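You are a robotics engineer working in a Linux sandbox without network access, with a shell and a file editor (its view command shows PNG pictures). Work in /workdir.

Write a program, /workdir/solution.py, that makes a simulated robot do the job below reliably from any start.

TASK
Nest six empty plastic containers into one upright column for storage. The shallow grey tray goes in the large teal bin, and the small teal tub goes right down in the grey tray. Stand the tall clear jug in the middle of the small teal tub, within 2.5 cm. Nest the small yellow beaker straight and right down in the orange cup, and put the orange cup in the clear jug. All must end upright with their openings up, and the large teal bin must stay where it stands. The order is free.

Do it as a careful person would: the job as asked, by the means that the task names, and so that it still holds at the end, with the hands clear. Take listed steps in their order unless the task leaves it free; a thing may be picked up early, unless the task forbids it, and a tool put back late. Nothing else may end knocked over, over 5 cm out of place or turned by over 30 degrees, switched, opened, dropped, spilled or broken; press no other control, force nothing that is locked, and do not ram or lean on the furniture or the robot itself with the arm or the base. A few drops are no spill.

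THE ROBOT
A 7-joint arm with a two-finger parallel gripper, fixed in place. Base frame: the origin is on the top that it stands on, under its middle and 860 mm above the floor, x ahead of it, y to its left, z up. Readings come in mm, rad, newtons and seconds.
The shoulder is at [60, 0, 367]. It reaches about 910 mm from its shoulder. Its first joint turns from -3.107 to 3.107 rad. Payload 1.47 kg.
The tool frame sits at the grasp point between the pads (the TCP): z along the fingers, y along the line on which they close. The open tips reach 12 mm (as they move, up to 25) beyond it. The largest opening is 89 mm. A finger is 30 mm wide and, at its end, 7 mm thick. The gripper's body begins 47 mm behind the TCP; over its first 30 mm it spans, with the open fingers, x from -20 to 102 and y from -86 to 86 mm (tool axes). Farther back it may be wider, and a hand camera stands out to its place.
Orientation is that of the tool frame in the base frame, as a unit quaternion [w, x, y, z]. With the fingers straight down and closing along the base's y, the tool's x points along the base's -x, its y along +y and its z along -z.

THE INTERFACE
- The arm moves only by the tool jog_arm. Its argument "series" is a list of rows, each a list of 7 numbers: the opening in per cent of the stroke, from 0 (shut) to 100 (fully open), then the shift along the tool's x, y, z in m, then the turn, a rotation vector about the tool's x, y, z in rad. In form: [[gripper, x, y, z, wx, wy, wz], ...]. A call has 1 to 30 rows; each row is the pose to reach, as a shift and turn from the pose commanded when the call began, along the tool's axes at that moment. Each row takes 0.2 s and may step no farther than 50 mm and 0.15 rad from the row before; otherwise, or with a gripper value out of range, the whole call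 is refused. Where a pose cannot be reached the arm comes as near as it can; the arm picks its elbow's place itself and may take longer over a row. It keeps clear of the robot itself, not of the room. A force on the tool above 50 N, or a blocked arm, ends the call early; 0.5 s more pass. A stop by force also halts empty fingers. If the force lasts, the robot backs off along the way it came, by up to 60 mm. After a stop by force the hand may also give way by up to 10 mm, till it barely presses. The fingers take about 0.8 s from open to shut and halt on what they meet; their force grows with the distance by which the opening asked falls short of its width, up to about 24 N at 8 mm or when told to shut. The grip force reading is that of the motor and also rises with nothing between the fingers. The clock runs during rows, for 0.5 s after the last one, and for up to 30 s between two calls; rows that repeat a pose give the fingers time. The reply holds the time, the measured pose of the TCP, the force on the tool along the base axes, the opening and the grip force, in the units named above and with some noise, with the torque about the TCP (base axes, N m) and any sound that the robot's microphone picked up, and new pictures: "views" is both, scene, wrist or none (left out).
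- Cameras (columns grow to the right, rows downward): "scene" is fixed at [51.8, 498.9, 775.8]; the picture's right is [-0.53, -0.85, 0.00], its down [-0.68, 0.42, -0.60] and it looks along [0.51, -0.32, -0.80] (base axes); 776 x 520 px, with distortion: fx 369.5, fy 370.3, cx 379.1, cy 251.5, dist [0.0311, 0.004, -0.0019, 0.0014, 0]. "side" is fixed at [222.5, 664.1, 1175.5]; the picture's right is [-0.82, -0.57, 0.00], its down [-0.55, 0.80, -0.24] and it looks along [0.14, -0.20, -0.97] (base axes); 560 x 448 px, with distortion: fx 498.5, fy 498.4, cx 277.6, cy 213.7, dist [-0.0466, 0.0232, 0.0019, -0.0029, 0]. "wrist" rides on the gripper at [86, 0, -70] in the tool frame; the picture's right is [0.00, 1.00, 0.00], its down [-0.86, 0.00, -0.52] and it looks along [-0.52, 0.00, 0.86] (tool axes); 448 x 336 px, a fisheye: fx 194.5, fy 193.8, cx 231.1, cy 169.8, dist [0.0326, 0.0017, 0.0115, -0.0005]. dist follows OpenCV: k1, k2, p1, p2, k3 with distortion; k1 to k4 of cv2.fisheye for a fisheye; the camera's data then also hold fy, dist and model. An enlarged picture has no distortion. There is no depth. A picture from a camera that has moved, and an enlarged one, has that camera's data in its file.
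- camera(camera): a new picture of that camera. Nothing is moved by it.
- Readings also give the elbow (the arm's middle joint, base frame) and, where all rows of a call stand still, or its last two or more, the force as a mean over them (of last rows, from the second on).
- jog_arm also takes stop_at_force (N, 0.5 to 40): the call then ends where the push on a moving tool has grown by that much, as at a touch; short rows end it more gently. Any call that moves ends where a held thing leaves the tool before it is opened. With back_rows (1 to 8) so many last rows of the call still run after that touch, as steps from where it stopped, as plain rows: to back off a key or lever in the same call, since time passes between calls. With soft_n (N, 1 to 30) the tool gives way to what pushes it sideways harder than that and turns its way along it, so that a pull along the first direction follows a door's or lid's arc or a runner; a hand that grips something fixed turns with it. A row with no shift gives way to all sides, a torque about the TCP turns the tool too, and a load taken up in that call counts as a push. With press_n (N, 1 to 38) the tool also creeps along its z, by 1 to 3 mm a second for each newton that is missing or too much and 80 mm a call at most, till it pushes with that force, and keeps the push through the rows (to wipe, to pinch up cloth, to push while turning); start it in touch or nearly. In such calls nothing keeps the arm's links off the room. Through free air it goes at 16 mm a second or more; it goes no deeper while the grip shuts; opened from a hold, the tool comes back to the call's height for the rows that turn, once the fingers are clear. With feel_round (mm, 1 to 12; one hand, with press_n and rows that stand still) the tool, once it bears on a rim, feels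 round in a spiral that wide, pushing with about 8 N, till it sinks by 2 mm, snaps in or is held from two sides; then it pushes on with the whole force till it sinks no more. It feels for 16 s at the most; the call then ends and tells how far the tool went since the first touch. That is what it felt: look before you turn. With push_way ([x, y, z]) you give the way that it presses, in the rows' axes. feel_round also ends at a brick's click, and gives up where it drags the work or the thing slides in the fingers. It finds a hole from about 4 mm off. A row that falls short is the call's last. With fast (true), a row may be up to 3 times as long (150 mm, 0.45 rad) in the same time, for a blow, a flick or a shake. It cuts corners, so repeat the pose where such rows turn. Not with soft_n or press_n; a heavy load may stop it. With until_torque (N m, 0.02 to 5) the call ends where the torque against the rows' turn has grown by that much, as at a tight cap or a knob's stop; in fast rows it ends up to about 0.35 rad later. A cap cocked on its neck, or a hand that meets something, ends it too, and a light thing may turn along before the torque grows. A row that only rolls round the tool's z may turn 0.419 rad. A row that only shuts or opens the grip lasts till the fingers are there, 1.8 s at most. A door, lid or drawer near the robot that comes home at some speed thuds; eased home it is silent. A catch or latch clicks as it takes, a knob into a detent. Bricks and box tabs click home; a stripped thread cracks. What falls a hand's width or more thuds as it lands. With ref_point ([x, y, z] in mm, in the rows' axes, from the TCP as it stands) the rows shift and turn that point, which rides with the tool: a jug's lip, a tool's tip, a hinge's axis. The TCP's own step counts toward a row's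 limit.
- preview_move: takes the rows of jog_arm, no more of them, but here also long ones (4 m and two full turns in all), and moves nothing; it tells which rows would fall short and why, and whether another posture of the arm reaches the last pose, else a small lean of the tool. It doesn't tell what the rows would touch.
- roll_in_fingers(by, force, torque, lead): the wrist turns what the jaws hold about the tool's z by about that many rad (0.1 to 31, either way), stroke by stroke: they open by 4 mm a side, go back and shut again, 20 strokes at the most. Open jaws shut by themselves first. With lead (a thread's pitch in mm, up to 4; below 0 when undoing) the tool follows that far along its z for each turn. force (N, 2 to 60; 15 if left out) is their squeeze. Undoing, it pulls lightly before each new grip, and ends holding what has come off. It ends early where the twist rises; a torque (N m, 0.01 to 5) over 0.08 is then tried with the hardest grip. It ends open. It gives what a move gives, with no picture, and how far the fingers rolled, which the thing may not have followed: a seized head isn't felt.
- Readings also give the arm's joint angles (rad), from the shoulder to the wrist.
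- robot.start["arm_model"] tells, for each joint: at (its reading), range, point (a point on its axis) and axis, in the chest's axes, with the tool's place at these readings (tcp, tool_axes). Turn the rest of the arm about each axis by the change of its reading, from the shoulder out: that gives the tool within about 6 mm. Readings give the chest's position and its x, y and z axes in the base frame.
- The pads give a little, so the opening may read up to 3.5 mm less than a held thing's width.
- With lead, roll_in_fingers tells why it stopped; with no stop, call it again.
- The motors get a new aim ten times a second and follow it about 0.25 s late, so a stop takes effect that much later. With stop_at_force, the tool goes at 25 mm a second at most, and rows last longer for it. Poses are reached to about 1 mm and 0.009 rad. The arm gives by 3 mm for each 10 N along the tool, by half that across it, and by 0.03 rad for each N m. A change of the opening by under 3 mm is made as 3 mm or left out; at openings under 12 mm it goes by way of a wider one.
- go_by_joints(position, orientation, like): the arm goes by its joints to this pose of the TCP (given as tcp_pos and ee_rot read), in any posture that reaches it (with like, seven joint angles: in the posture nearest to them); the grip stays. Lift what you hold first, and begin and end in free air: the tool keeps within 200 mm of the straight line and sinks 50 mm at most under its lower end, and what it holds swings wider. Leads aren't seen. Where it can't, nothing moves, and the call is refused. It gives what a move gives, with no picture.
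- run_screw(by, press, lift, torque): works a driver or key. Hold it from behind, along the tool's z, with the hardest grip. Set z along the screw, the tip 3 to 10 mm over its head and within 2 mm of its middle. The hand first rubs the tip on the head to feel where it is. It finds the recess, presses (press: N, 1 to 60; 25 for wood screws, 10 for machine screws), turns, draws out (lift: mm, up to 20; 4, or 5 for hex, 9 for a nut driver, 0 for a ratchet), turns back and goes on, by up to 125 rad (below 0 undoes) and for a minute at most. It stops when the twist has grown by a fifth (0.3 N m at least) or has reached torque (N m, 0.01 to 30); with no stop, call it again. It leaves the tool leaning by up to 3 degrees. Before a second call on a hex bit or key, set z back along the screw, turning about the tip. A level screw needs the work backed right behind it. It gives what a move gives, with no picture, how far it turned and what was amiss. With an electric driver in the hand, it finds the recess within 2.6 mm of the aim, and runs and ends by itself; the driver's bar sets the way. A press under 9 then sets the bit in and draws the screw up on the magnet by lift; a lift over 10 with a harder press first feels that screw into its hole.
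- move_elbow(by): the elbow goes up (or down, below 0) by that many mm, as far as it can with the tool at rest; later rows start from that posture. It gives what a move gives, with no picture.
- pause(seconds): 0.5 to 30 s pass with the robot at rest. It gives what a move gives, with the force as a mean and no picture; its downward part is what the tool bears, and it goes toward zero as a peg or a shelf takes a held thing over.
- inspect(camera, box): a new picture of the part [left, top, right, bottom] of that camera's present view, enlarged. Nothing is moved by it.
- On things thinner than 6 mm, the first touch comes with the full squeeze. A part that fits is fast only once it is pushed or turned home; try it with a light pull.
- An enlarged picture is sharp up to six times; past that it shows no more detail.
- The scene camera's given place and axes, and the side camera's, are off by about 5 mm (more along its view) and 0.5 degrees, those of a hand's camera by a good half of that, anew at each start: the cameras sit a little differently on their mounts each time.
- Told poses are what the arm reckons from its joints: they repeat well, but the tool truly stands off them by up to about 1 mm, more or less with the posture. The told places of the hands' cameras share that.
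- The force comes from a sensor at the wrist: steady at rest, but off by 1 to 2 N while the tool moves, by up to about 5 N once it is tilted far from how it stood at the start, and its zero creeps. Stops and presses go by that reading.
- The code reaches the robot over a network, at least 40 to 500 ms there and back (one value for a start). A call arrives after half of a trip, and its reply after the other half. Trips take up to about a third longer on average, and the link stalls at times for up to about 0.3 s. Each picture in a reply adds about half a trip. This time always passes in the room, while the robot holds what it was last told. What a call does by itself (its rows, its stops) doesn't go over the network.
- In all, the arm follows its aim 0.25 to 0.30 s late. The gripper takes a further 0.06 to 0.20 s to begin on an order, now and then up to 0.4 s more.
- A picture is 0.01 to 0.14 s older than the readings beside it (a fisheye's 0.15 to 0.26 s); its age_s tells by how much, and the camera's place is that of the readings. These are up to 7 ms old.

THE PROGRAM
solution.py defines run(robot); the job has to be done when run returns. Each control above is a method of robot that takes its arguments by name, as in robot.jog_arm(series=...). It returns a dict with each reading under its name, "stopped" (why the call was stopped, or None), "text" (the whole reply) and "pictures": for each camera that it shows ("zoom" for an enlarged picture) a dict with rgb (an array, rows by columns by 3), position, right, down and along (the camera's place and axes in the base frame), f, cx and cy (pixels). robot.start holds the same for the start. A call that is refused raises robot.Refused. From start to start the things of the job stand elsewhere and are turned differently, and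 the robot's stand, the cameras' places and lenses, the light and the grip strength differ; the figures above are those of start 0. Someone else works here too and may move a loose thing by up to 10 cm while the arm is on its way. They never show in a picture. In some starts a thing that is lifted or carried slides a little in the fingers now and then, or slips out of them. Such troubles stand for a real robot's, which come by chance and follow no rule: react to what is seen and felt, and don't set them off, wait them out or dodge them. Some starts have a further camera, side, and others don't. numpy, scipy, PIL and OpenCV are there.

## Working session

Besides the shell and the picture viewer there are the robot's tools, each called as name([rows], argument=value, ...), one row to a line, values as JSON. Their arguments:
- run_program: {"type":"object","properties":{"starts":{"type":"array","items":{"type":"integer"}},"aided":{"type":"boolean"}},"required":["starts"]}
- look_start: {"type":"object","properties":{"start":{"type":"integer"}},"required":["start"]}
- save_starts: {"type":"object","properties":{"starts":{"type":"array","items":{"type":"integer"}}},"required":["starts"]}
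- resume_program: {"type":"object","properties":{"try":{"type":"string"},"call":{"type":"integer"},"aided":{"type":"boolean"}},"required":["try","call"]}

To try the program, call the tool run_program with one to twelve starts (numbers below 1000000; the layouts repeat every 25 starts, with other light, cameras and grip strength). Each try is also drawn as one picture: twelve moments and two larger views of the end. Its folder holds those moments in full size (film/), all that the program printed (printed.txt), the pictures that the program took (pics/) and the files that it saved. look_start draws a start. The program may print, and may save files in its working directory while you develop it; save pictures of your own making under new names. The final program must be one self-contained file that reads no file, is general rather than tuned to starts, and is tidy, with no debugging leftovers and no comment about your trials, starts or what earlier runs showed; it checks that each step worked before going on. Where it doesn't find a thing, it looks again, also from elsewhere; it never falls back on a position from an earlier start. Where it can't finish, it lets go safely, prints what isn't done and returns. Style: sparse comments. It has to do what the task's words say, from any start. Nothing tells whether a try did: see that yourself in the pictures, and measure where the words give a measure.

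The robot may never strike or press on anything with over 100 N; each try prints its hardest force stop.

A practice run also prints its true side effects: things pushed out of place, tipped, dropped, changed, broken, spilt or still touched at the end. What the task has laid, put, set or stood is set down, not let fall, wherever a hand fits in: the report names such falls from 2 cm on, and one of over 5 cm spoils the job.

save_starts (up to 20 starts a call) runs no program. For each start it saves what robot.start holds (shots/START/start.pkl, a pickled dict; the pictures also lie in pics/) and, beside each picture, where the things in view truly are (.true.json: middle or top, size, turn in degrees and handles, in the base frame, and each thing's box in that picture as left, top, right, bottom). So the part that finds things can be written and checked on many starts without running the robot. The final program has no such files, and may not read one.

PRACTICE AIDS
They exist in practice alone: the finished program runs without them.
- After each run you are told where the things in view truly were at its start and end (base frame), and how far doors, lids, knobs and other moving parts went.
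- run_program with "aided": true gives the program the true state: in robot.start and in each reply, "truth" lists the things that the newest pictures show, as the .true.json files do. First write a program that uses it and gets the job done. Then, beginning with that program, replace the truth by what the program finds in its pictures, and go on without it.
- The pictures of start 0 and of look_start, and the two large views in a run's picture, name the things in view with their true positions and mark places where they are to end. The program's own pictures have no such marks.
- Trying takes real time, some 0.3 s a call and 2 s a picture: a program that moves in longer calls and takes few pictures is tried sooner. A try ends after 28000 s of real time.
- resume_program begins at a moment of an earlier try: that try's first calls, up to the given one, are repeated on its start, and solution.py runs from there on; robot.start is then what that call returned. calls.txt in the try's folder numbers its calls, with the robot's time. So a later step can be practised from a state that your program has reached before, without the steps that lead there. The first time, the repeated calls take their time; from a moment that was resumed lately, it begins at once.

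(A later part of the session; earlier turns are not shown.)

```bash
cd /workdir && cat src/a_geom.py
```

```text
"""Nest six containers: beaker in cup, cup in jug, tray in bin, tub in tray, jug in tub.

Lengths are in mm and poses are 4x4 matrices in the base frame. A container's
frame sits at the middle of its underside, with z towards its opening.
"""
from collections import namedtuple
from contextlib import suppress
from functools import lru_cache
from itertools import combinations_with_replacement, product

import cv2
import numpy as np
from scipy.linalg import eigvalsh
from scipy.ndimage import correlate1d, maximum_filter1d
from scipy.spatial.transform import Rotation

DEG = np.pi / 180
WALL = 3.0
FLOOR = 4.0
TAPER = 3 * DEG
STROKE = 89.0
SHOULDER = np.array([60.0, 0.0, 367.0])
UPPER_ARM, FOREARM = 298.0, 351.0
WRIST_RANGE = (135.0, 642.0)
ELBOW_ROOM = 105.0
MAX_ROLL = 140 * DEG
MAX_SLANT = 57 * DEG
PLATE = (np.array([-137.0, -130.0, 0.0]), np.array([142.0, 217.0, 100.0]))
POLE = np.array([-100.0, 175.0, 0.0])
CAMERA = np.array([86.0, 0.0, -70.0])
FINGERS_DOWN = np.diag([1.0, -1.0, -1.0, 1.0])


class Trouble(Exception):
    """A step did not go as planned and has to be tried afresh."""


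class NoWay(Trouble):
    """No clear pose or route was found."""


class Short(Trouble):
    """The arm did not get to where it was sent."""


class Lost(Exception):
    """The job cannot go on."""


# ---------------------------------------------------------------- poses

def shift(x=0.0, y=0.0, z=0.0):
    T = np.eye(4)
    T[:3, 3] = x, y, z
    return T


def turn(x=0.0, y=0.0, z=0.0):
    T = np.eye(4)
    T[:3, :3] = cv2.Rodrigues(np.array([x, y, z], float))[0]
    return T


def inv(T):
    return np.linalg.inv(T)


def apply(T, points):
    return points @ T[:3, :3].T + T[:3, 3]


def rotvec(T):
    return Rotation.from_matrix(T[:3, :3]).as_rotvec()


def wrap(angle):
    return (angle + np.pi) % (2 * np.pi) - np.pi


def unit(v):
    return v / (np.linalg.norm(v, axis=-1, keepdims=True) + 1e-12)


def apart(A, B):
    """Distance and angle between two poses."""
    return np.linalg.norm(A[:3, 3] - B[:3, 3]), np.linalg.norm(rotvec(inv(A) @ B))


def slant(T):
    return np.arccos(np.clip(T[2, 2], -1, 1))


def heading(T):
    """The turn about the vertical that is left when the slant is taken out."""
    return np.arctan2(T[1, 0] - T[0, 1], T[0, 0] + T[1, 1])


def upright(T):
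    return shift(*T[:3, 3]) @ turn(z=heading(T))


def lying(T):
    return slant(T) > 60 * DEG


def blend(A, B, t):
    T = A @ turn(*(t * rotvec(inv(A) @ B)))
    T[:3, 3] = (1 - t) * A[:3, 3] + t * B[:3, 3]
    return T


def polar(T):
    x, y = T[:2, 3] - SHOULDER[:2]
    return np.hypot(x, y), np.arctan2(y, x)


def roll(tool):
    """How far the hand's camera is turned from pointing away from the base."""
    return wrap(heading(tool @ FINGERS_DOWN) - polar(tool)[1])


def posture(tool):
    """How far the wrist is from the shoulder, and how near the elbow may swing to the pole behind it."""
    axis = tool[:3, 2]
    wrist = tool[:3, 3] - 247 * axis - SHOULDER
    wrist -= 76 * unit(wrist - (wrist @ axis) * axis)
    d = np.linalg.norm(wrist)
    bend = np.arccos(np.clip((UPPER_ARM ** 2 + d ** 2 - FOREARM ** 2) / (2 * UPPER_ARM * d), -1, 1))
    back = -UPPER_ARM * np.cos(np.arcsin(wrist[2] / d) + bend)
    r, azimuth = polar(shift(*POLE))
    aside = max(0, abs(wrap(np.arctan2(-wrist[1], -wrist[0]) - azimuth)) - 25 * DEG)
    return d, np.hypot(r - back * np.cos(aside), back * np.sin(aside))


# ---------------------------------------------------------------- shapes

class Shape:
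    """An open container: a rounded box, or a tapered round one if it has no width."""

    def __init__(self, colour, length, width, height):
        self.colour, self.height = colour, height
        self.round = width is None
        self.half = np.array([length, width or length]) / 2
        self.corner = length / 2 if self.round else 7.0
        self.taper = np.tan(TAPER) if self.round else 0.0
        self.wall = WALL + 0.05 * self.corner if self.round else WALL
        self.span = self.corner if self.round else np.linalg.norm(self.half)
        self.surface = np.vstack([self.ring(z, self.taper * (z - height), 12)[0]
                                  for z in np.linspace(0, height, 2 + height // 30)])

    def ring(self, z, grow=0.0, spacing=4.0):
        """Points round the outline at height z, and their outward normals."""
        if self.round:
            a = np.linspace(0, 2 * np.pi, int(2 * np.pi * self.corner / spacing), endpoint=False)
            normals = np.stack([np.cos(a), np.sin(a), 0 * a], 1)
            return normals * (self.corner + grow) + [0, 0, z], normals
        points, normals = [], []
        for k in range(4):
            out, along = turn(z=k * np.pi / 2)[:3, :2].T
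            reach = self.half[1 - k % 2] - self.corner + min(grow, 0)
            for s in np.linspace(-reach, reach, int(2 * reach / spacing) + 1):
                points.append(out * (self.half[k % 2] + grow) + along * s + [0, 0, z])
                normals.append(out)
        return np.array(points), np.array(normals)

    def middle(self, T):
        return apply(T, np.array([0, 0, self.height / 2]))

    def on_side(self, x, y, yaw):
        """The pose of a round container that lies here on the bench, with its opening towards yaw."""
        level = self.corner - self.taper * self.height / 2 - 1
        return shift(x, y, level) @ turn(z=yaw) @ turn(y=np.pi / 2 - TAPER) @ shift(z=-self.height / 2)

    def outside(self, points):
        """Level distance of points from the outer wall; negative within it."""
        q = np.abs(points[..., :2]) - (self.half - self.corner)
        d = np.linalg.norm(np.maximum(q, 0), axis=-1) + np.minimum(q.max(-1), 0) - self.corner
        return d + self.taper * (self.height - np.clip(points[..., 2], 0, self.height))

    def distance(self, points):
        d, z = self.outside(points), points[..., 2]

        def slab(side, top):
            up = np.abs(z - top / 2) - top / 2
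            return np.hypot(np.maximum(side, 0), np.maximum(up, 0)) + np.minimum(np.maximum(side, up), 0)

        return np.minimum(slab(np.abs(d + self.wall / 2) - self.wall / 2, self.height), slab(d, FLOOR))


SHAPES = {
    "bin": Shape("teal", 300, 200, 60),
    "tray": Shape("grey", 190, 150, 40),
    "tub": Shape("teal", 170, 130, 60),
    "jug": Shape("blue", 110, None, 150),
    "cup": Shape("orange", 70, None, 80),
    "beaker": Shape("yellow", 60, None, 70),
}
STEPS = [("beaker", "cup"), ("cup", "jug"), ("tray", "bin"), ("tub", "tray"), ("jug", "tub")]
SMALL = ("cup", "beaker")


def holds(outer, inner, poses):
    """Whether one container stands within another, directly or not."""
    if outer == inner or outer not in poses or inner not in poses:
        return False
    local = (inv(poses[outer]) @ poses[inner])[:3, 3]
    return SHAPES[inner].span < SHAPES[outer].span and SHAPES[outer].outside(local) < -15 and -8 < local[2] < 40


def around(name, poses):
    """The poses of all but this container and its contents."""
    return {n: T for n, T in poses.items() if n != name and not holds(name, n, poses)}


def hidden(points, eye, poses):
    """Which points lie behind a wall or the floor of these containers."""
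    behind = np.zeros(len(points), bool)
    for name, T in poses.items():
        shape, back = SHAPES[name], inv(T)
        start, end = apply(back, points), apply(back, eye)
        low, high = (np.clip((z - start[:, 2]) / (end[2] - start[:, 2]), 0, 1) for z in (0, shape.height))
        t = np.linspace(low, high, 10).T[..., None]
        d = shape.outside(start[:, None] * (1 - t) + end * t)
        behind |= (low != high) & (d.min(1) < 4) & ((d.max(1) > -shape.wall) | (start[:, 2] < 0))
    return behind


# ---------------------------------------------------------------- the hand

def linkage(opening):
    """Angle of a knuckle, and y and z of the joint that carries its finger."""
    angle = np.arcsin((opening / 2 - 9) / 55)
    return angle, 35 + 55 * np.sin(angle), 55 * np.cos(angle) - 90.9


def tip(opening):
    return linkage(opening)[2] + 60.5


@lru_cache(maxsize=None)
def hand_points(opening):
    """Points on the surface of the hand, in the tool frame."""
    def line(a, b, spacing):
        return np.linspace(a, b, int(np.linalg.norm(np.subtract(a, b)) / spacing) + 2)

    angle, y, z = linkage(opening)
    bend = [(35 + 55.5 * np.sin(angle + a), 55.5 * np.cos(angle + a) - 90.9) for a in (0.42, 0.52)]
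    profiles = [((-15, 0, 15), [(y - 26, z + 20), (y - 26, z + 60.5), (y - 19.7, z + 60.5), (y - 19.7, z + 20)]),
                ((-8, 8), [(y - 13.5, z + 50), (y - 13.5, z + 20), (y - 10, z + 18.5), (y + 4, z + 4),
                           *bend, (45, -90)])]
    half = [(x, *p) for xs, corners in profiles for x in xs
            for a, b in zip(corners, corners[1:]) for p in line(a, b, 5)]
    for depth, dx, dy in ((-47, 17, 42), (-55, 20, 49), (-80, 25, 50), (-110, 31, 48), (-150, 38, 38),
                          (-200, 42, 42), (-250, 45, 45)):
        corners = [(-dx, 0), (-dx, dy - 6), (6 - dx, dy), (dx - 6, dy), (dx, dy - 6), (dx, 0)]
        half += [(*p, depth) for a, b in zip(corners, corners[1:]) for p in line(a, b, 15)]
    brackets = [((-52, -80), (-52, -125)), ((-30, -80), (-52, -80)), ((70, -78), (100, -60)),
                ((100, -60), (116, -88)), ((70, -78), (85, -104)), ((85, -95), (35, -130))]
    half += [(p[0], w, p[1]) for a, b in brackets for p in line(a, b, 10) for w in (5, 16)]
    half = np.array(half)
    return np.vstack([half, half * [1, -1, 1]])


def clearance(points, poses):
    """Least distance from the points to the containers and the robot's stand."""
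    low, high = PLATE
    beyond = np.maximum(low - points, points - high)
    least = (np.linalg.norm(np.maximum(beyond, 0), axis=1) + np.minimum(beyond.max(1), 0)).min()
    least = min(least, np.hypot(*(points[:, :2] - SHOULDER[:2]).T).min() - 60)
    for name, T in poses.items():
        shape = SHAPES[name]
        local = (points - T[:3, 3]) @ T[:3, :3]
        local = local[(local[:, 2] < shape.height + 60) & (np.abs(local[:, :2]).max(1) < shape.half[0] + 60)]
        if len(local):
            least = min(least, shape.distance(local).min())
    return min(least, 60.0)


def hand_clearance(tool, opening, poses):
    """Clearance of the hand on its way straight down to this pose."""
    points = apply(tool, hand_points(round(opening)))
    return min(4 * (points[:, 2].min() - 3), clearance(np.vstack([points + [0, 0, h] for h in (0, 12, 30, 70)]), poses))
```

```bash
cd /workdir && cat src/b_plan.py
```

```text
# ---------------------------------------------------------------- planning

# The opening to approach with, the widths of a good grip, the opening to let go with, and the tips' depth.
Jaws = namedtuple("Jaws", "wide least most loose depth")
JAWS = {
    "beaker": Jaws(78, 54, 62, 65, 10),
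    "cup": Jaws(27, 5, 17, 18, 13),
    "jug": Jaws(32, 1.5, 9, 16, 32),
    "tub": Jaws(26, 1.5, 5.5, 12, 20),
    "tray": Jaws(28, 1.5, 5.5, 12, 27),
}
TILTS = np.array([0, 4, -4, 8, -8, 14, -14, 21, -21, 28, -28, 35, -35]) * DEG
TURNS = np.arange(0, 360, 15) * DEG


class Grip:
    """A way to take a container: the tool's pose as it shuts, and its pose in the container's frame."""

    def __init__(self, tool, hold, jaws, cost):
        self.tool, self.hold, self.jaws, self.cost = tool, hold, jaws, cost
        self.seat = None

    @property
    def above(self):
        return shift(z=self.jaws.depth + 22) @ self.tool


def fingers(depth, tilt, width, flip=0):
    """The tool with its tips this far below a rim, tilted about the line on which they close."""
    return shift(z=-depth) @ turn(y=tilt) @ turn(z=flip * np.pi) @ FINGERS_DOWN @ shift(z=-tip(width))


def strain(tool):
    """How near a pose is to the arm's limits; infinite beyond them."""
    (d, room), rolled = posture(tool), roll(tool)
    reached = WRIST_RANGE[0] <= d <= WRIST_RANGE[1] and room >= ELBOW_ROOM
    if not reached or abs(rolled) > MAX_ROLL or slant(tool @ FINGERS_DOWN) > MAX_SLANT:
        return np.inf
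    excess = [rolled / (127 * DEG), max(0, d - 605, 165 - d) / 13, max(0, d - 632) / 3, max(0, 135 - room) / 20]
    return np.square(excess).sum()


def crowding(gap, wanted):
    return np.inf if gap < 0.3 else 12 * (max(0, wanted - gap) / wanted) ** 2


def lying_grips(name, T, tilts=range(35, 150, 10), awkward=True):
    """Grips on a round container on its side, at these angles to its axis.

    They go across it near its rim or, if awkward ones will do, near its foot or from end to end.
    """
    shape = SHAPES[name]
    levels = [(shape.height - 24, 4, 0), (16, 7, 5)][:1 + awkward]
    ways = [(shift(z=z) @ turn(y=-tilt * DEG), 2 * shape.corner - less, 13, (0, 8, -8), cost)
            for tilt, (z, less, cost) in product(tilts, levels)]
    if awkward:
        ways.append((shift(z=shape.height / 2) @ turn(y=-np.pi / 2) @ turn(z=np.pi / 2), shape.height, -6,
                     range(-45, 46, 15), 8))
    down = np.arctan2(-T[2, 1], -T[2, 0])
    for (frame, width, depth, spins, cost), flip in product(ways, (0, 1)):
        hold = frame @ fingers(depth, 0, width, flip)
        jaws = Jaws(min(STROKE, width + 18), width - 9, width + 6, min(STROKE, width + 12), 45)
        for spin in spins:
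            tool = T @ turn(z=down + spin * DEG) @ hold
            cramped = np.clip(WRIST_RANGE[0] - posture(shift(z=110) @ tool)[0], 0, 12)
            yield Grip(tool, hold, jaws,
                       cost + cramped + abs(spin) / 8 + (slant(tool @ FINGERS_DOWN) / (35 * DEG)) ** 2)


def standing_grips(name, T):
    """Grips across the beaker's rim, and on a wall of the others."""
    shape, jaws = SHAPES[name], JAWS[name]
    depth = jaws.depth
    if name == "beaker":
        for tilt in TILTS:
            hold = shift(z=shape.height) @ fingers(depth, tilt, 58)
            for yaw in TURNS:
                yield Grip(T @ turn(z=yaw) @ hold, hold, jaws, (tilt / (8 * DEG)) ** 2)
    elif shape.round:
        radius = 28.5 if name == "cup" else shape.corner - 3
        for tilt, flip in product(TILTS, (0, 1)):
            hold = shift(0, -radius, shape.height) @ turn(x=TAPER) @ fingers(depth, tilt, 5, flip)
            for yaw in TURNS:
                yield Grip(T @ turn(z=yaw) @ hold, hold, jaws, (tilt / ((5 if name == "cup" else 12) * DEG)) ** 2)
    else:
        # A leaning hand tips the box up on its near edge as it shuts, which adds reach.
        for k, s, flip, tilt, lean in product(range(4), range(-60, 61, 15), (0, 1), np.arange(-42, 43, 7) * DEG,
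                                              np.arange(0, 46, 5) * DEG):
            corner = 15 * np.sin(abs(tilt))
            deep = min(depth - corner * (0.3 if name == "tray" else 0.6),
                       shape.height - corner - (4 + (jaws.wide / 2 + 6) * np.sin(lean)) / np.cos(lean))
            if deep < 13 or abs(s) > shape.half[k % 2] - 28:
                continue
            foot = turn(z=k * np.pi / 2) @ shift(s, shape.half[1 - k % 2] - WALL / 2)
            pinch = shift(z=shape.height) @ fingers(deep, tilt, WALL, flip)
            tipped = shift(y=(deep / 2 - shape.height) * np.sin(lean)) @ turn(x=-lean)
            cost = (s / 25) ** 2 + (tilt / (16 * DEG)) ** 2 + (lean / (12 * DEG)) ** 2 + ((depth - deep) / 5) ** 2
            yield Grip(T @ foot @ tipped @ pinch, foot @ pinch, jaws, cost)


def lowest_in_jug(hold):
    """The lowest pose of the held cup in the jug's frame, leaning so that the hand follows it in."""
    points = np.vstack([SHAPES["cup"].surface, apply(hold, hand_points(JAWS["cup"].loose))])
    points = points[points[:, 2] < 200]
    jug, options = SHAPES["jug"], []
    for lean, side in product((8, 10, 12), range(-4, 8)):
        T = shift(0, side, 80) @ turn(x=-lean * DEG) @ shift(z=-40)
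        placed, drop = apply(T, points), 0
        while (gap := jug.distance(placed - [0, 0, drop + 1]).min()) > 1.2:
            drop += max(1, int(gap - 1.2))
        options.append((drop, -abs(side - 3), shift(z=-drop) @ T))
    return max(options, key=lambda option: option[:2])[2]


def free_spots(name, poses):
    """The roomiest places on the stretch of bench between the containers, each with a cost."""
    shape, others, spots = SHAPES[name], around(name, poses), []
    here = shape.middle(poses[name])[:2]
    for (A, B), share in product(combinations_with_replacement(others.values(), 2), np.arange(0.05, 1, 0.1)):
        T = shift(*(here + share * ((A + B)[:2, 3] / 2 - here)))
        if not any(holds(n, name, {n: P, name: T}) for n, P in others.items()):
            spots.append((share + crowding(clearance(apply(T, shape.surface), others) - 12, 48), *T[:2, 3]))
    apart_spots = {(x // 30, y // 30): (cost, x, y) for cost, x, y in sorted(spots, reverse=True)}
    return sorted(apart_spots.values())[:12]


def bench_seats(name, poses):
    """Upright poses on the bench and, as a last resort, lying ones from which the container can be stood up."""
    others, options = around(name, poses), []
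    for (cost, x, y), yaw in product(free_spots(name, poses), TURNS):
        T = SHAPES[name].on_side(x, y, yaw)
        grips = [(strain(grip.tool), grip) for grip in lying_grips(name, T, [55], awkward=False)][::3]
        ease = [effort + crowding(hand_clearance(grip.tool, grip.jaws.wide, others), 25)
                for effort, grip in grips if effort < np.inf]
        options += [(shift(x, y) @ turn(z=yaw), cost), (T, 30 + cost + min(ease, default=np.inf))]
    return options


def seats(name, into, hold, poses):
    """Poses in which the held container may be let go, each with a cost."""
    floor = poses[into] @ shift(z=FLOOR)
    if name == "tray":
        for u, v, flip in product(range(-42, 43, 7), (0, 6, -6, 12, -12), (0, np.pi)):
            T = floor @ shift(u, v) @ turn(z=flip)
            yield T, (u / 40) ** 2 + (v / 9) ** 2 + max(0, polar(T)[0] - 680) / 20
    elif name == "tub":
        for flip in (0, np.pi):
            yield floor @ turn(z=flip), 0.0
    else:
        inner = shift(z=FLOOR)
        if name == "cup":
            inner = lowest_in_jug(hold)
        elif name == "beaker":
            lowest = apply(hold, hand_points(58))[:, 2].min()
            inner = shift(z=max(FLOOR, SHAPES["cup"].height - lowest))
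        for yaw in TURNS:
            yield poses[into] @ turn(z=yaw) @ inner, 0.0


def best_seat(name, into, hold, loose, poses, near=None):
    """The cheapest seat, as (cost, pose of the container); into is a container's name or a list of seats.

    Given the tool's present pose as near, seats close to it are favoured and may lean a little for reach.
    """
    snug = name in SMALL
    others = {n: T for n, T in around(name, poses).items() if not (snug and n == into)}
    options = seats(name, into, hold, poses) if isinstance(into, str) else into
    ranked = []
    for (T, cost), lean in product(options, (0,) if snug or near is None else (0, 2, 4)):
        azimuth = polar(T)[1]
        T = T @ turn(*T[:3, :3].T @ [np.sin(azimuth), -np.cos(azimuth), 0] * lean * DEG)
        cost += lean ** 2 + strain(T @ hold) + strain(shift(z=70) @ T @ hold)
        if near is not None:
            cost += 0.3 * (roll(T @ hold) - roll(near)) ** 2
        ranked.append((cost, T))
    best = (np.inf, None)
    for cost, T in sorted(ranked, key=lambda entry: entry[0]):
        if cost >= best[0]:
            break
        cost += crowding(hand_clearance(T @ hold, loose, others), 14 if snug else 8)
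        if cost < best[0]:
            best = (cost, T)
    return best


def best_grip(name, into, poses, tried):
    """The cheapest grip that also lets the container be seated; those tried before are avoided."""
    others, ranked = around(name, poses), []
    rim = apply(poses[name], SHAPES[name].ring(SHAPES[name].height, 0, 12)[0])
    for grip in (lying_grips if lying(poses[name]) else standing_grips)(name, poses[name]):
        grip.cost += strain(grip.tool)
        if grip.cost < np.inf:
            near = [apart(grip.tool, tool) for tool in tried]
            grip.cost += 6 * sum(d < 25 and angle < 0.4 for d, angle in near)
            ranked.append(grip)
    best, best_cost, seated = None, np.inf, {}
    for grip in sorted(ranked, key=lambda g: g.cost):
        if grip.cost >= best_cost:
            break
        cost = grip.cost + crowding(hand_clearance(grip.tool, grip.jaws.wide, others), 14)
        cost += crowding(hand_clearance(grip.tool, grip.jaws.wide, {name: poses[name]}), 5)
        cost += 20 * max(0, hidden(rim, apply(grip.above, CAMERA), others).mean() - 0.3)
        if cost >= best_cost:
            continue
        key = grip.hold.round(3).tobytes()
        if key not in seated:
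            seated[key] = best_seat(name, into, grip.hold, grip.jaws.loose, poses)
        if cost + seated[key][0] < best_cost:
            best, best_cost = grip, cost + seated[key][0]
            best.seat = seated[key][1]
    if best is None:
        raise NoWay(f"there is no way to grip the {name}")
    return best


def route(start, start_roll, goal, height):
    """Three legs, up, across and down, that swing round the base at no less than this height."""
    def parts(T, rolled):
        r, azimuth = polar(T)
        level = T @ FINGERS_DOWN
        swing = rotvec(turn(z=-heading(level)) @ level)
        return np.array([r, azimuth, T[2, 3], rolled, swing[0], swing[1]])

    def build(r, azimuth, z, rolled, sx, sy):
        out = np.array([np.cos(azimuth), np.sin(azimuth), 0])
        T = turn(z=azimuth + rolled) @ turn(sx, sy) @ FINGERS_DOWN
        T[:3, 3] = SHOULDER * [1, 1, 0] + r * out + [0, 0, z]
        for _ in range(100):
            d, room = posture(T)
            if WRIST_RANGE[0] - 3 <= d <= WRIST_RANGE[1] + 1 and room >= ELBOW_ROOM - 3:
                break
            T[:3, 3] += out * (-2 if d > WRIST_RANGE[1] else 2)
        return T

    a, b = parts(start, start_roll), parts(goal, roll(goal))
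    over_a, over_b = a.copy(), b.copy()
    over_a[2], over_b[2] = max(a[2], height), max(b[2], height)
    legs = []
    for p, q in ((a, over_a), (over_a, over_b), (over_b, b)):
        size = np.abs((q - p) * [1, max(p[0], q[0]), 1, 150, 250, 250]).max()
        if size > 0.01:
            legs.append([build(*(p + (q - p) * t)) for t in np.linspace(0, 1, int(size / 20) + 2)[1:]])
    return legs


def safe_route(start, start_roll, goal, points, poses, least_height=0.0):
    """The lowest route on which these points, which ride with the tool, stay clear."""
    def gap(T):
        placed = apply(T, points)
        return min(clearance(placed, poses), placed[:, 2].min() - 5)

    at_ends = min(gap(start), gap(goal)) - 2
    lowest = max(least_height, min(start[2, 3], goal[2, 3]))
    for margin, height in product((25, 10, 2), np.arange(lowest, max(480, lowest + 1), 15)):
        legs = route(start, start_roll, goal, height)
        if all(gap(T) >= (min(margin, at_ends) if min(level_gap(T, start), level_gap(T, goal)) < 30 else margin)
               for leg in legs for T in leg):
            return legs
    raise NoWay("there is no clear way")


def way_out(tool, points, poses):
    """The nearest pose, level with this one, from which points that ride with the tool can go straight up."""
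    placed = apply(tool, points)

    def cost(move):
        across = clearance(np.vstack([placed + share * move for share in (0.3, 0.6)]), poses)
        up = clearance(np.vstack([placed + move + [0, 0, h] for h in (0, 25, 50, 80)]), poses)
        return np.linalg.norm(move) / 10 + max(0, 12 - up) + 3 * max(0, -across)

    moves = [np.array([d * np.cos(a), d * np.sin(a), 4]) for d, a in product(range(0, 81, 8), TURNS[::2])]
    return shift(*min(moves, key=cost)) @ tool


def level_gap(A, B):
    return np.linalg.norm((A - B)[:2, 3]) + 100 * apart(A, B)[1]


def viewpoint(name, T, poses, rolled):
    """A tool pose from which the hand's camera sees the container's rim from above, past the fingers."""
    shape = SHAPES[name]
    rim = shape.middle(T) + [0, 0, shape.height / 2]
    out = turn(z=polar(T)[1])
    options = []
    for distance in (max(210, 2.6 * shape.span) + extra for extra in (0, 40, 80, 140)):
        spread = np.arctan(shape.span / distance)
        for tilt, aside in product(np.arange(-30, 46, 5) * DEG, np.arange(4, 37, 4) * DEG):
            tool = out @ turn(y=-tilt) @ turn(z=rolled) @ FINGERS_DOWN
            sight = tool[:3, :3] @ [-np.sin(aside), 0, np.cos(aside)]
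            tool[:3, 3] = rim - distance * sight - tool[:3, :3] @ CAMERA
            cost = (np.arccos(-sight[2]) / (15 * DEG)) ** 2 + distance / 60 + (tilt / (30 * DEG)) ** 2
            cost += (max(0, aside + spread - 38 * DEG) + 3 * max(0, spread - aside - 15 * DEG)) / (4 * DEG)
            options.append((cost + strain(tool), tool))
    for cost, tool in sorted(options, key=lambda option: option[0]):
        if cost < np.inf and tool[2, 3] > 195 and hand_clearance(tool, STROKE, poses) > 30:
            return tool
    raise NoWay(f"the {name} cannot be viewed")
```

```bash
cd /workdir && cat src/d_arm.py; cat build.sh; cat ed.py; ls
```

```text
# ---------------------------------------------------------------- the arm

class Arm:
    def __init__(self, robot):
        self.robot = robot
        self.reading = robot.start
        self.aim = self.pose
        self.opening = STROKE
        self.holding = False

    @property
    def pose(self):
        w, x, y, z = self.reading["ee_rot"]
        T = shift(*self.reading["tcp_pos"])
        T[:3, :3] = Rotation.from_quat([x, y, z, w]).as_matrix()
        return T

    @property
    def width(self):
        return self.reading["gripper_width"]

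    @property
    def roll(self):
        """The hand's roll, on the side of the last joint's stop where that joint is now."""
        last = self.reading["joint angles"][6]
        return wrap(roll(self.aim) + last) - last

    def send(self, poses, **options):
        """Runs through the poses, one a row; returns why the arm stopped early, if it did."""
        for first in range(0, len(poses), 30):
            part, back = poses[first:first + 30], inv(self.aim)
            rows = [[100 * self.opening / STROKE, *((back @ T)[:3, 3] / 1000), *rotvec(back @ T)] for T in part]
            self.reading = self.robot.jog_arm(series=np.array(rows).tolist(), **options)
            stopped = self.reading["stopped"]
            # Rows count from the commanded pose, which is only known through the measured one.
            off, angle = apart(part[-1], self.pose)
            self.aim = blend(part[-1], self.pose, 1 if stopped or off > 4 or angle > 0.04 else 0.3)
            if self.holding and (self.width < 1 or "left the tool" in (stopped or "")):
                self.holding = False
                raise Trouble("the load slipped out of the fingers")
            if stopped or off > 12 or angle > 0.08:
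                return stopped
        return None

    def follow(self, legs, step=40.0):
        """Follows each leg with a soft start and stop, at up to step mm a row."""
        rows, here = [], self.aim
        for leg in legs:
            way = [here] + leg
            lengths = [max(d / step, angle / (0.0033 * step), 1e-6) for d, angle in map(apart, way, way[1:])]
            marks = np.concatenate([[0], np.cumsum(lengths)])
            speeds = [0.25, 0.6] + [1.0] * max(0, int(np.ceil(marks[-1] - 1.7))) + [0.6, 0.25]
            for s in np.cumsum(speeds) / sum(speeds) * marks[-1]:
                k = min(np.searchsorted(marks, s, "right"), len(way) - 1) - 1
                rows.append(blend(way[k], way[k + 1], (s - marks[k]) / lengths[k]))
            here = leg[-1]
        stopped = self.send(rows + [here])
        if stopped:
            raise Trouble(stopped)
        off, angle = apart(here, self.pose)
        if off > 5 or angle > 0.05:
            raise Short("the arm fell short")

    def move(self, goal, step=25.0):
        self.follow([[goal]], step)

    def square_up(self):
        """Brings the elbow over the line of reach, where it keeps clear of the stand. The hand must be high up."""
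        x, y, z, w = Rotation.from_matrix(self.aim[:3, :3]).as_quat()
        with suppress(self.robot.Refused):
            self.reading = self.robot.go_by_joints(position=self.aim[:3, 3].tolist(), orientation=[w, x, y, z],
                                                   like=[polar(self.aim)[1], -0.3, 0, 2.0, 0, 1.3, 0])
            self.aim = self.pose

    def feel(self, goal, step=4.0, force=4.0):
        """Goes straight to the goal, unless it touches something first; returns whether it did."""
        off, angle = apart(self.aim, goal)
        count = int(max(off / step, angle / 0.03)) + 1
        way = [blend(self.aim, goal, k / count) for k in range(1, count + 1)]
        return self.send(way, stop_at_force=force) is not None

    def jaws(self, opening):
        self.opening = float(np.clip(opening, 0, STROKE))
        self.send([self.aim] * 2)
cd /workdir; cat src/a_geom.py src/b_plan.py src/c_vision.py src/d_arm.py src/e_job.py > solution.py
[ "$1" = dev ] && cat src/z_dev.py >> solution.py
python3 -c "import ast;ast.parse(open('solution.py').read())"; wc -l solution.py
def sub(f,a,b):
    s=open(f).read(); assert s.count(a)==1,(f,a,s.count(a)); open(f,'w').write(s.replace(a,b))
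g='src/a_geom.py'; p='src/b_plan.py'; v='src/c_vision.py'; d='src/d_arm.py'; j='src/e_job.py'
build.sh
build_aided.sh
build_drop.sh
colstat.py
dev.py
ed.py
ex1.py
ex2.py
ex3.py
ex4.py
lib0.py
logs.py
mont.py
mounts.pkl
old
pics
plantest.py
res.sh
runs
shots
show.sh
solution.py
src
start0
summ.py
t_57.py
t_all.py
t_askew.py
t_coarse.py
t_coarse2.py
t_dbg.py
t_f.py
t_false.py
t_far.py
t_fit.py
t_g.py
t_geom.py
t_hand.py
t_held.py
t_held2.py
t_lean.py
t_lie.py
t_lie2.py
t_mount.py
t_moved.py
t_mover.py
t_moves.py
t_reach.py
t_res.py
t_route.py
t_shows.py
t_slide.py
t_stand.py
t_stand2.py
t_v.py
t_view.py
t_wb.py
tab.py
v
```

```bash
cd /workdir; cat src/z_dev.py; cat t_lie2.py | head -60; ls runs/031_start1010/pics | tail -30; tail -50 runs/031_start1010/calls.txt
```

```text
import pickle, traceback, sys, time
TRUE={'bin':'room caddy','tray':'lotion tray','tub':'capsule tub','jug':'litre jug','cup':'measuring cup','beaker':'small beaker'}
def wrist_distance(T): return posture(T)[0]
LOG=[]; ST={'job':None,'truth':{},'depth':0,'last':None}
def say(*a):
    j=ST['job']; print('%4.0f'%(j.arm.reading['time'] if j else 0),*a,file=open('say.txt','a'))
def brief(T): return '%s y%.0f t%.1f'%(np.round(T[:3,3],1),heading(T)/DEG,slant(T)/DEG)
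def tru(n):
    t=ST['truth'].get(TRUE[n]); return ' TRUE %s y%d t%d'%(t['centre'],t['yaw'],t['tilt']) if t else ''
class Spy:
    def __init__(s,r):
        s.r=r; s.start=dict(r.start); s.Refused=r.Refused
        if 'wrist' not in (s.start.get('pictures') or {}): s.start['pictures']={c:r.camera(camera=c)['pictures'][c] for c in ('scene','wrist')}
    def keep(s,o,cam):
        for t in o.get('truth') or []:
            if 'size' in t: ST['truth'][t['name']]=t
        c=list(o['pictures'].values())[0]; j=ST['job']; f=sys._getframe(3)
        tag=f.f_code.co_name+' '+str(f.f_locals.get('name',''))
        LOG.append(dict(tag=tag,cam=cam,meta={k:v for k,v in c.items() if k!='rgb'},png=cv2.imencode('.png',c['rgb'])[1],truth=o.get('truth'),tool=j.arm.pose,width=j.arm.width,poses=dict(j.poses),load=dict(j.bench.load),mount=j.bench.mount,time=j.arm.reading['time']))
        return o
    def camera(s,**k): return s.keep(s.r.camera(**k),k['camera'])
    def inspect(s,**k): return s.keep(s.r.inspect(**k),k['camera'])
    def jog_arm(s,**k):
        o=s.r.jog_arm(**k)
        if o['stopped']: say('   stop:',o['stopped'][:90],o['tcp_pos'],o['wrist_force'],o['gripper_width'],o.get('sound') or '')
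        return o
    def __getattr__(s,k): return getattr(s.r,k)
_fit=Fit.__init__
def fit_init(s,name,T,*a):
    _fit(s,name,T,*a); f=sys._getframe(1)
    while f.f_code.co_name in('fit','<genexpr>','<listcomp>','measure'): f=f.f_back
    P=s.pose@shift(z=SHAPES[name].height/2)
    if f.f_code.co_name=='hover' and name!=f.f_locals['name'] and (s.support>.4 or s.count<80): return
    say('  fit #%d %s %s s%.2f n%d'%(len(LOG)-1,f.f_code.co_name,name,s.support,s.count),np.round(s.change,1),brief(P),tru(name))
Fit.__init__=fit_init
def trace(cls,m,after=None):
    g=getattr(cls,m)
    def w(s,*a,**k):
        say(m,*[x for x in a if isinstance(x,(str,list)) and len(x)<9])
        try: r=g(s,*a,**k)
        except Exception as e: say('  RAISED in',m,repr(e)); raise
        if after: say('  ->',after(s,r,*a))
        return r
    setattr(cls,m,w)
trace(Arm,'square_up',lambda s,r:np.round(s.reading['joint angles'],1)); trace(Job,'nest'); trace(Job,'recover'); trace(Job,'stand_up'); trace(Job,'make_room'); trace(Bench,'review'); trace(Bench,'find'); trace(Bench,'spot')
trace(Bench,'calibrate',lambda s,r:(np.round(s.mount[:3,3],1),np.round(rotvec(s.mount)/DEG,2)))
trace(Job,'hover',lambda s,_,*a:(lambda g:'grip cost %.1f roll %.0f slant %.0f/%.0f wd %.0f hold %s'%(g.cost,roll(g.tool)/DEG,slant(g.tool@FINGERS_DOWN)/DEG,slant(g.hold@FINGERS_DOWN)/DEG,wrist_distance(g.tool),np.round(g.hold[:3,3])))(s.grip))
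trace(Job,'pick',lambda s,r,*a:(s.arm.width,s.arm.reading['wrist_force']))
trace(Job,'line_up',lambda s,r,*a:'goal %s wd %.0f'%(np.round(r[:3,3],1),wrist_distance(r)))
trace(Job,'release',lambda s,r,*a:(s.arm.reading['tcp_pos'],s.arm.reading['wrist_force']))
_follow=Arm.follow
def follow(s,legs,*a):
    try: _follow(s,legs,*a)
    except Short:
        say('   SHORT',np.round(apart(legs[-1][-1],s.pose),2),np.round(s.reading['joint angles'],2),'wd %.0f'%posture(s.pose)[0],s.reading['text'].split('elbow')[-1][:200].replace('\n',' | ')); raise
Arm.follow=follow
_Job=Job.__init__
def job_init(s,r): _Job(s,r); ST['job']=s
Job.__init__=job_init
_run=run
def run(robot):
    t0=time.process_time()
    try: _run(Spy(robot))
    except Exception: traceback.print_exc(file=sys.stdout); say(traceback.format_exc())
    finally:
        j=ST['job']; say('END cpu %.0f'%(time.process_time()-t0),j.unfinished(),{n:brief(T) for n,T in j.poses.items()}); pickle.dump(LOG,open('log.pkl','wb'))
from dev import *
exec(open('src/d_arm.py').read()); exec(open('src/e_job.py').read())
L=load('runs/010_start14/log.pkl')
class A: pass
for i in (27,28,35,36,42):
    e=L[i]; v=mkview(e,e['mount'])
    b=Bench.__new__(Bench); b.poses=dict(e['poses']); b.load={}; b.arm=A(); b.arm.pose=e['tool']
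    x,y,_=SHAPES['beaker'].middle(b.poses['beaker'])
    fs=[b.fit('beaker',v,RESTING,25,SHAPES['beaker'].on_side(x,y,yaw)) for yaw in TURNS[::3]]
    print(i,' '.join('%.0f:%.2f/%d'%(np.arctan2(f.pose[1,2],f.pose[0,2])/DEG,f.support,f.count) for f in fs))
181_zoom.json
181_zoom.png
185_zoom.json
185_zoom.png
187_zoom.json
187_zoom.png
190_zoom.json
190_zoom.png
192_zoom.json
192_zoom.png
194_zoom.json
194_zoom.png
196_zoom.json
196_zoom.png
198_zoom.json
198_zoom.png
203_zoom.json
203_zoom.png
205_zoom.json
205_zoom.png
207_zoom.json
207_zoom.png
209_zoom.json
209_zoom.png
212_zoom.json
212_zoom.png
214_zoom.json
214_zoom.png
216_zoom.json
216_zoom.png
133 254.2 s jog_arm
134 254.4 s inspect
135 259.4 s jog_arm
136 260.5 s go_by_joints
137 264.5 s jog_arm
138 264.6 s inspect
139 267.3 s jog_arm
140 267.4 s inspect
141 270.9 s jog_arm
142 271.0 s inspect
143 273.6 s jog_arm
144 273.8 s inspect
145 276.4 s jog_arm
146 276.6 s inspect
147 279.1 s jog_arm
148 279.2 s inspect
149 281.9 s jog_arm
150 282.0 s inspect
151 287.1 s jog_arm
152 288.1 s go_by_joints
153 292.1 s jog_arm
154 292.2 s inspect
155 294.9 s jog_arm
156 295.1 s inspect
157 298.6 s jog_arm
158 298.7 s inspect
159 301.3 s jog_arm
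160 301.5 s inspect
161 304.1 s jog_arm
162 304.2 s inspect
163 306.8 s jog_arm
164 307.0 s inspect
165 309.6 s jog_arm
166 309.8 s inspect
167 314.8 s jog_arm
168 315.8 s go_by_joints
169 319.8 s jog_arm
170 319.9 s inspect
171 322.6 s jog_arm
172 322.8 s inspect
173 326.2 s jog_arm
174 326.4 s inspect
175 329.0 s jog_arm
176 329.1 s inspect
177 331.7 s jog_arm
178 331.9 s inspect
179 334.4 s jog_arm
180 334.6 s inspect
181 337.2 s jog_arm
182 337.4 s inspect
```

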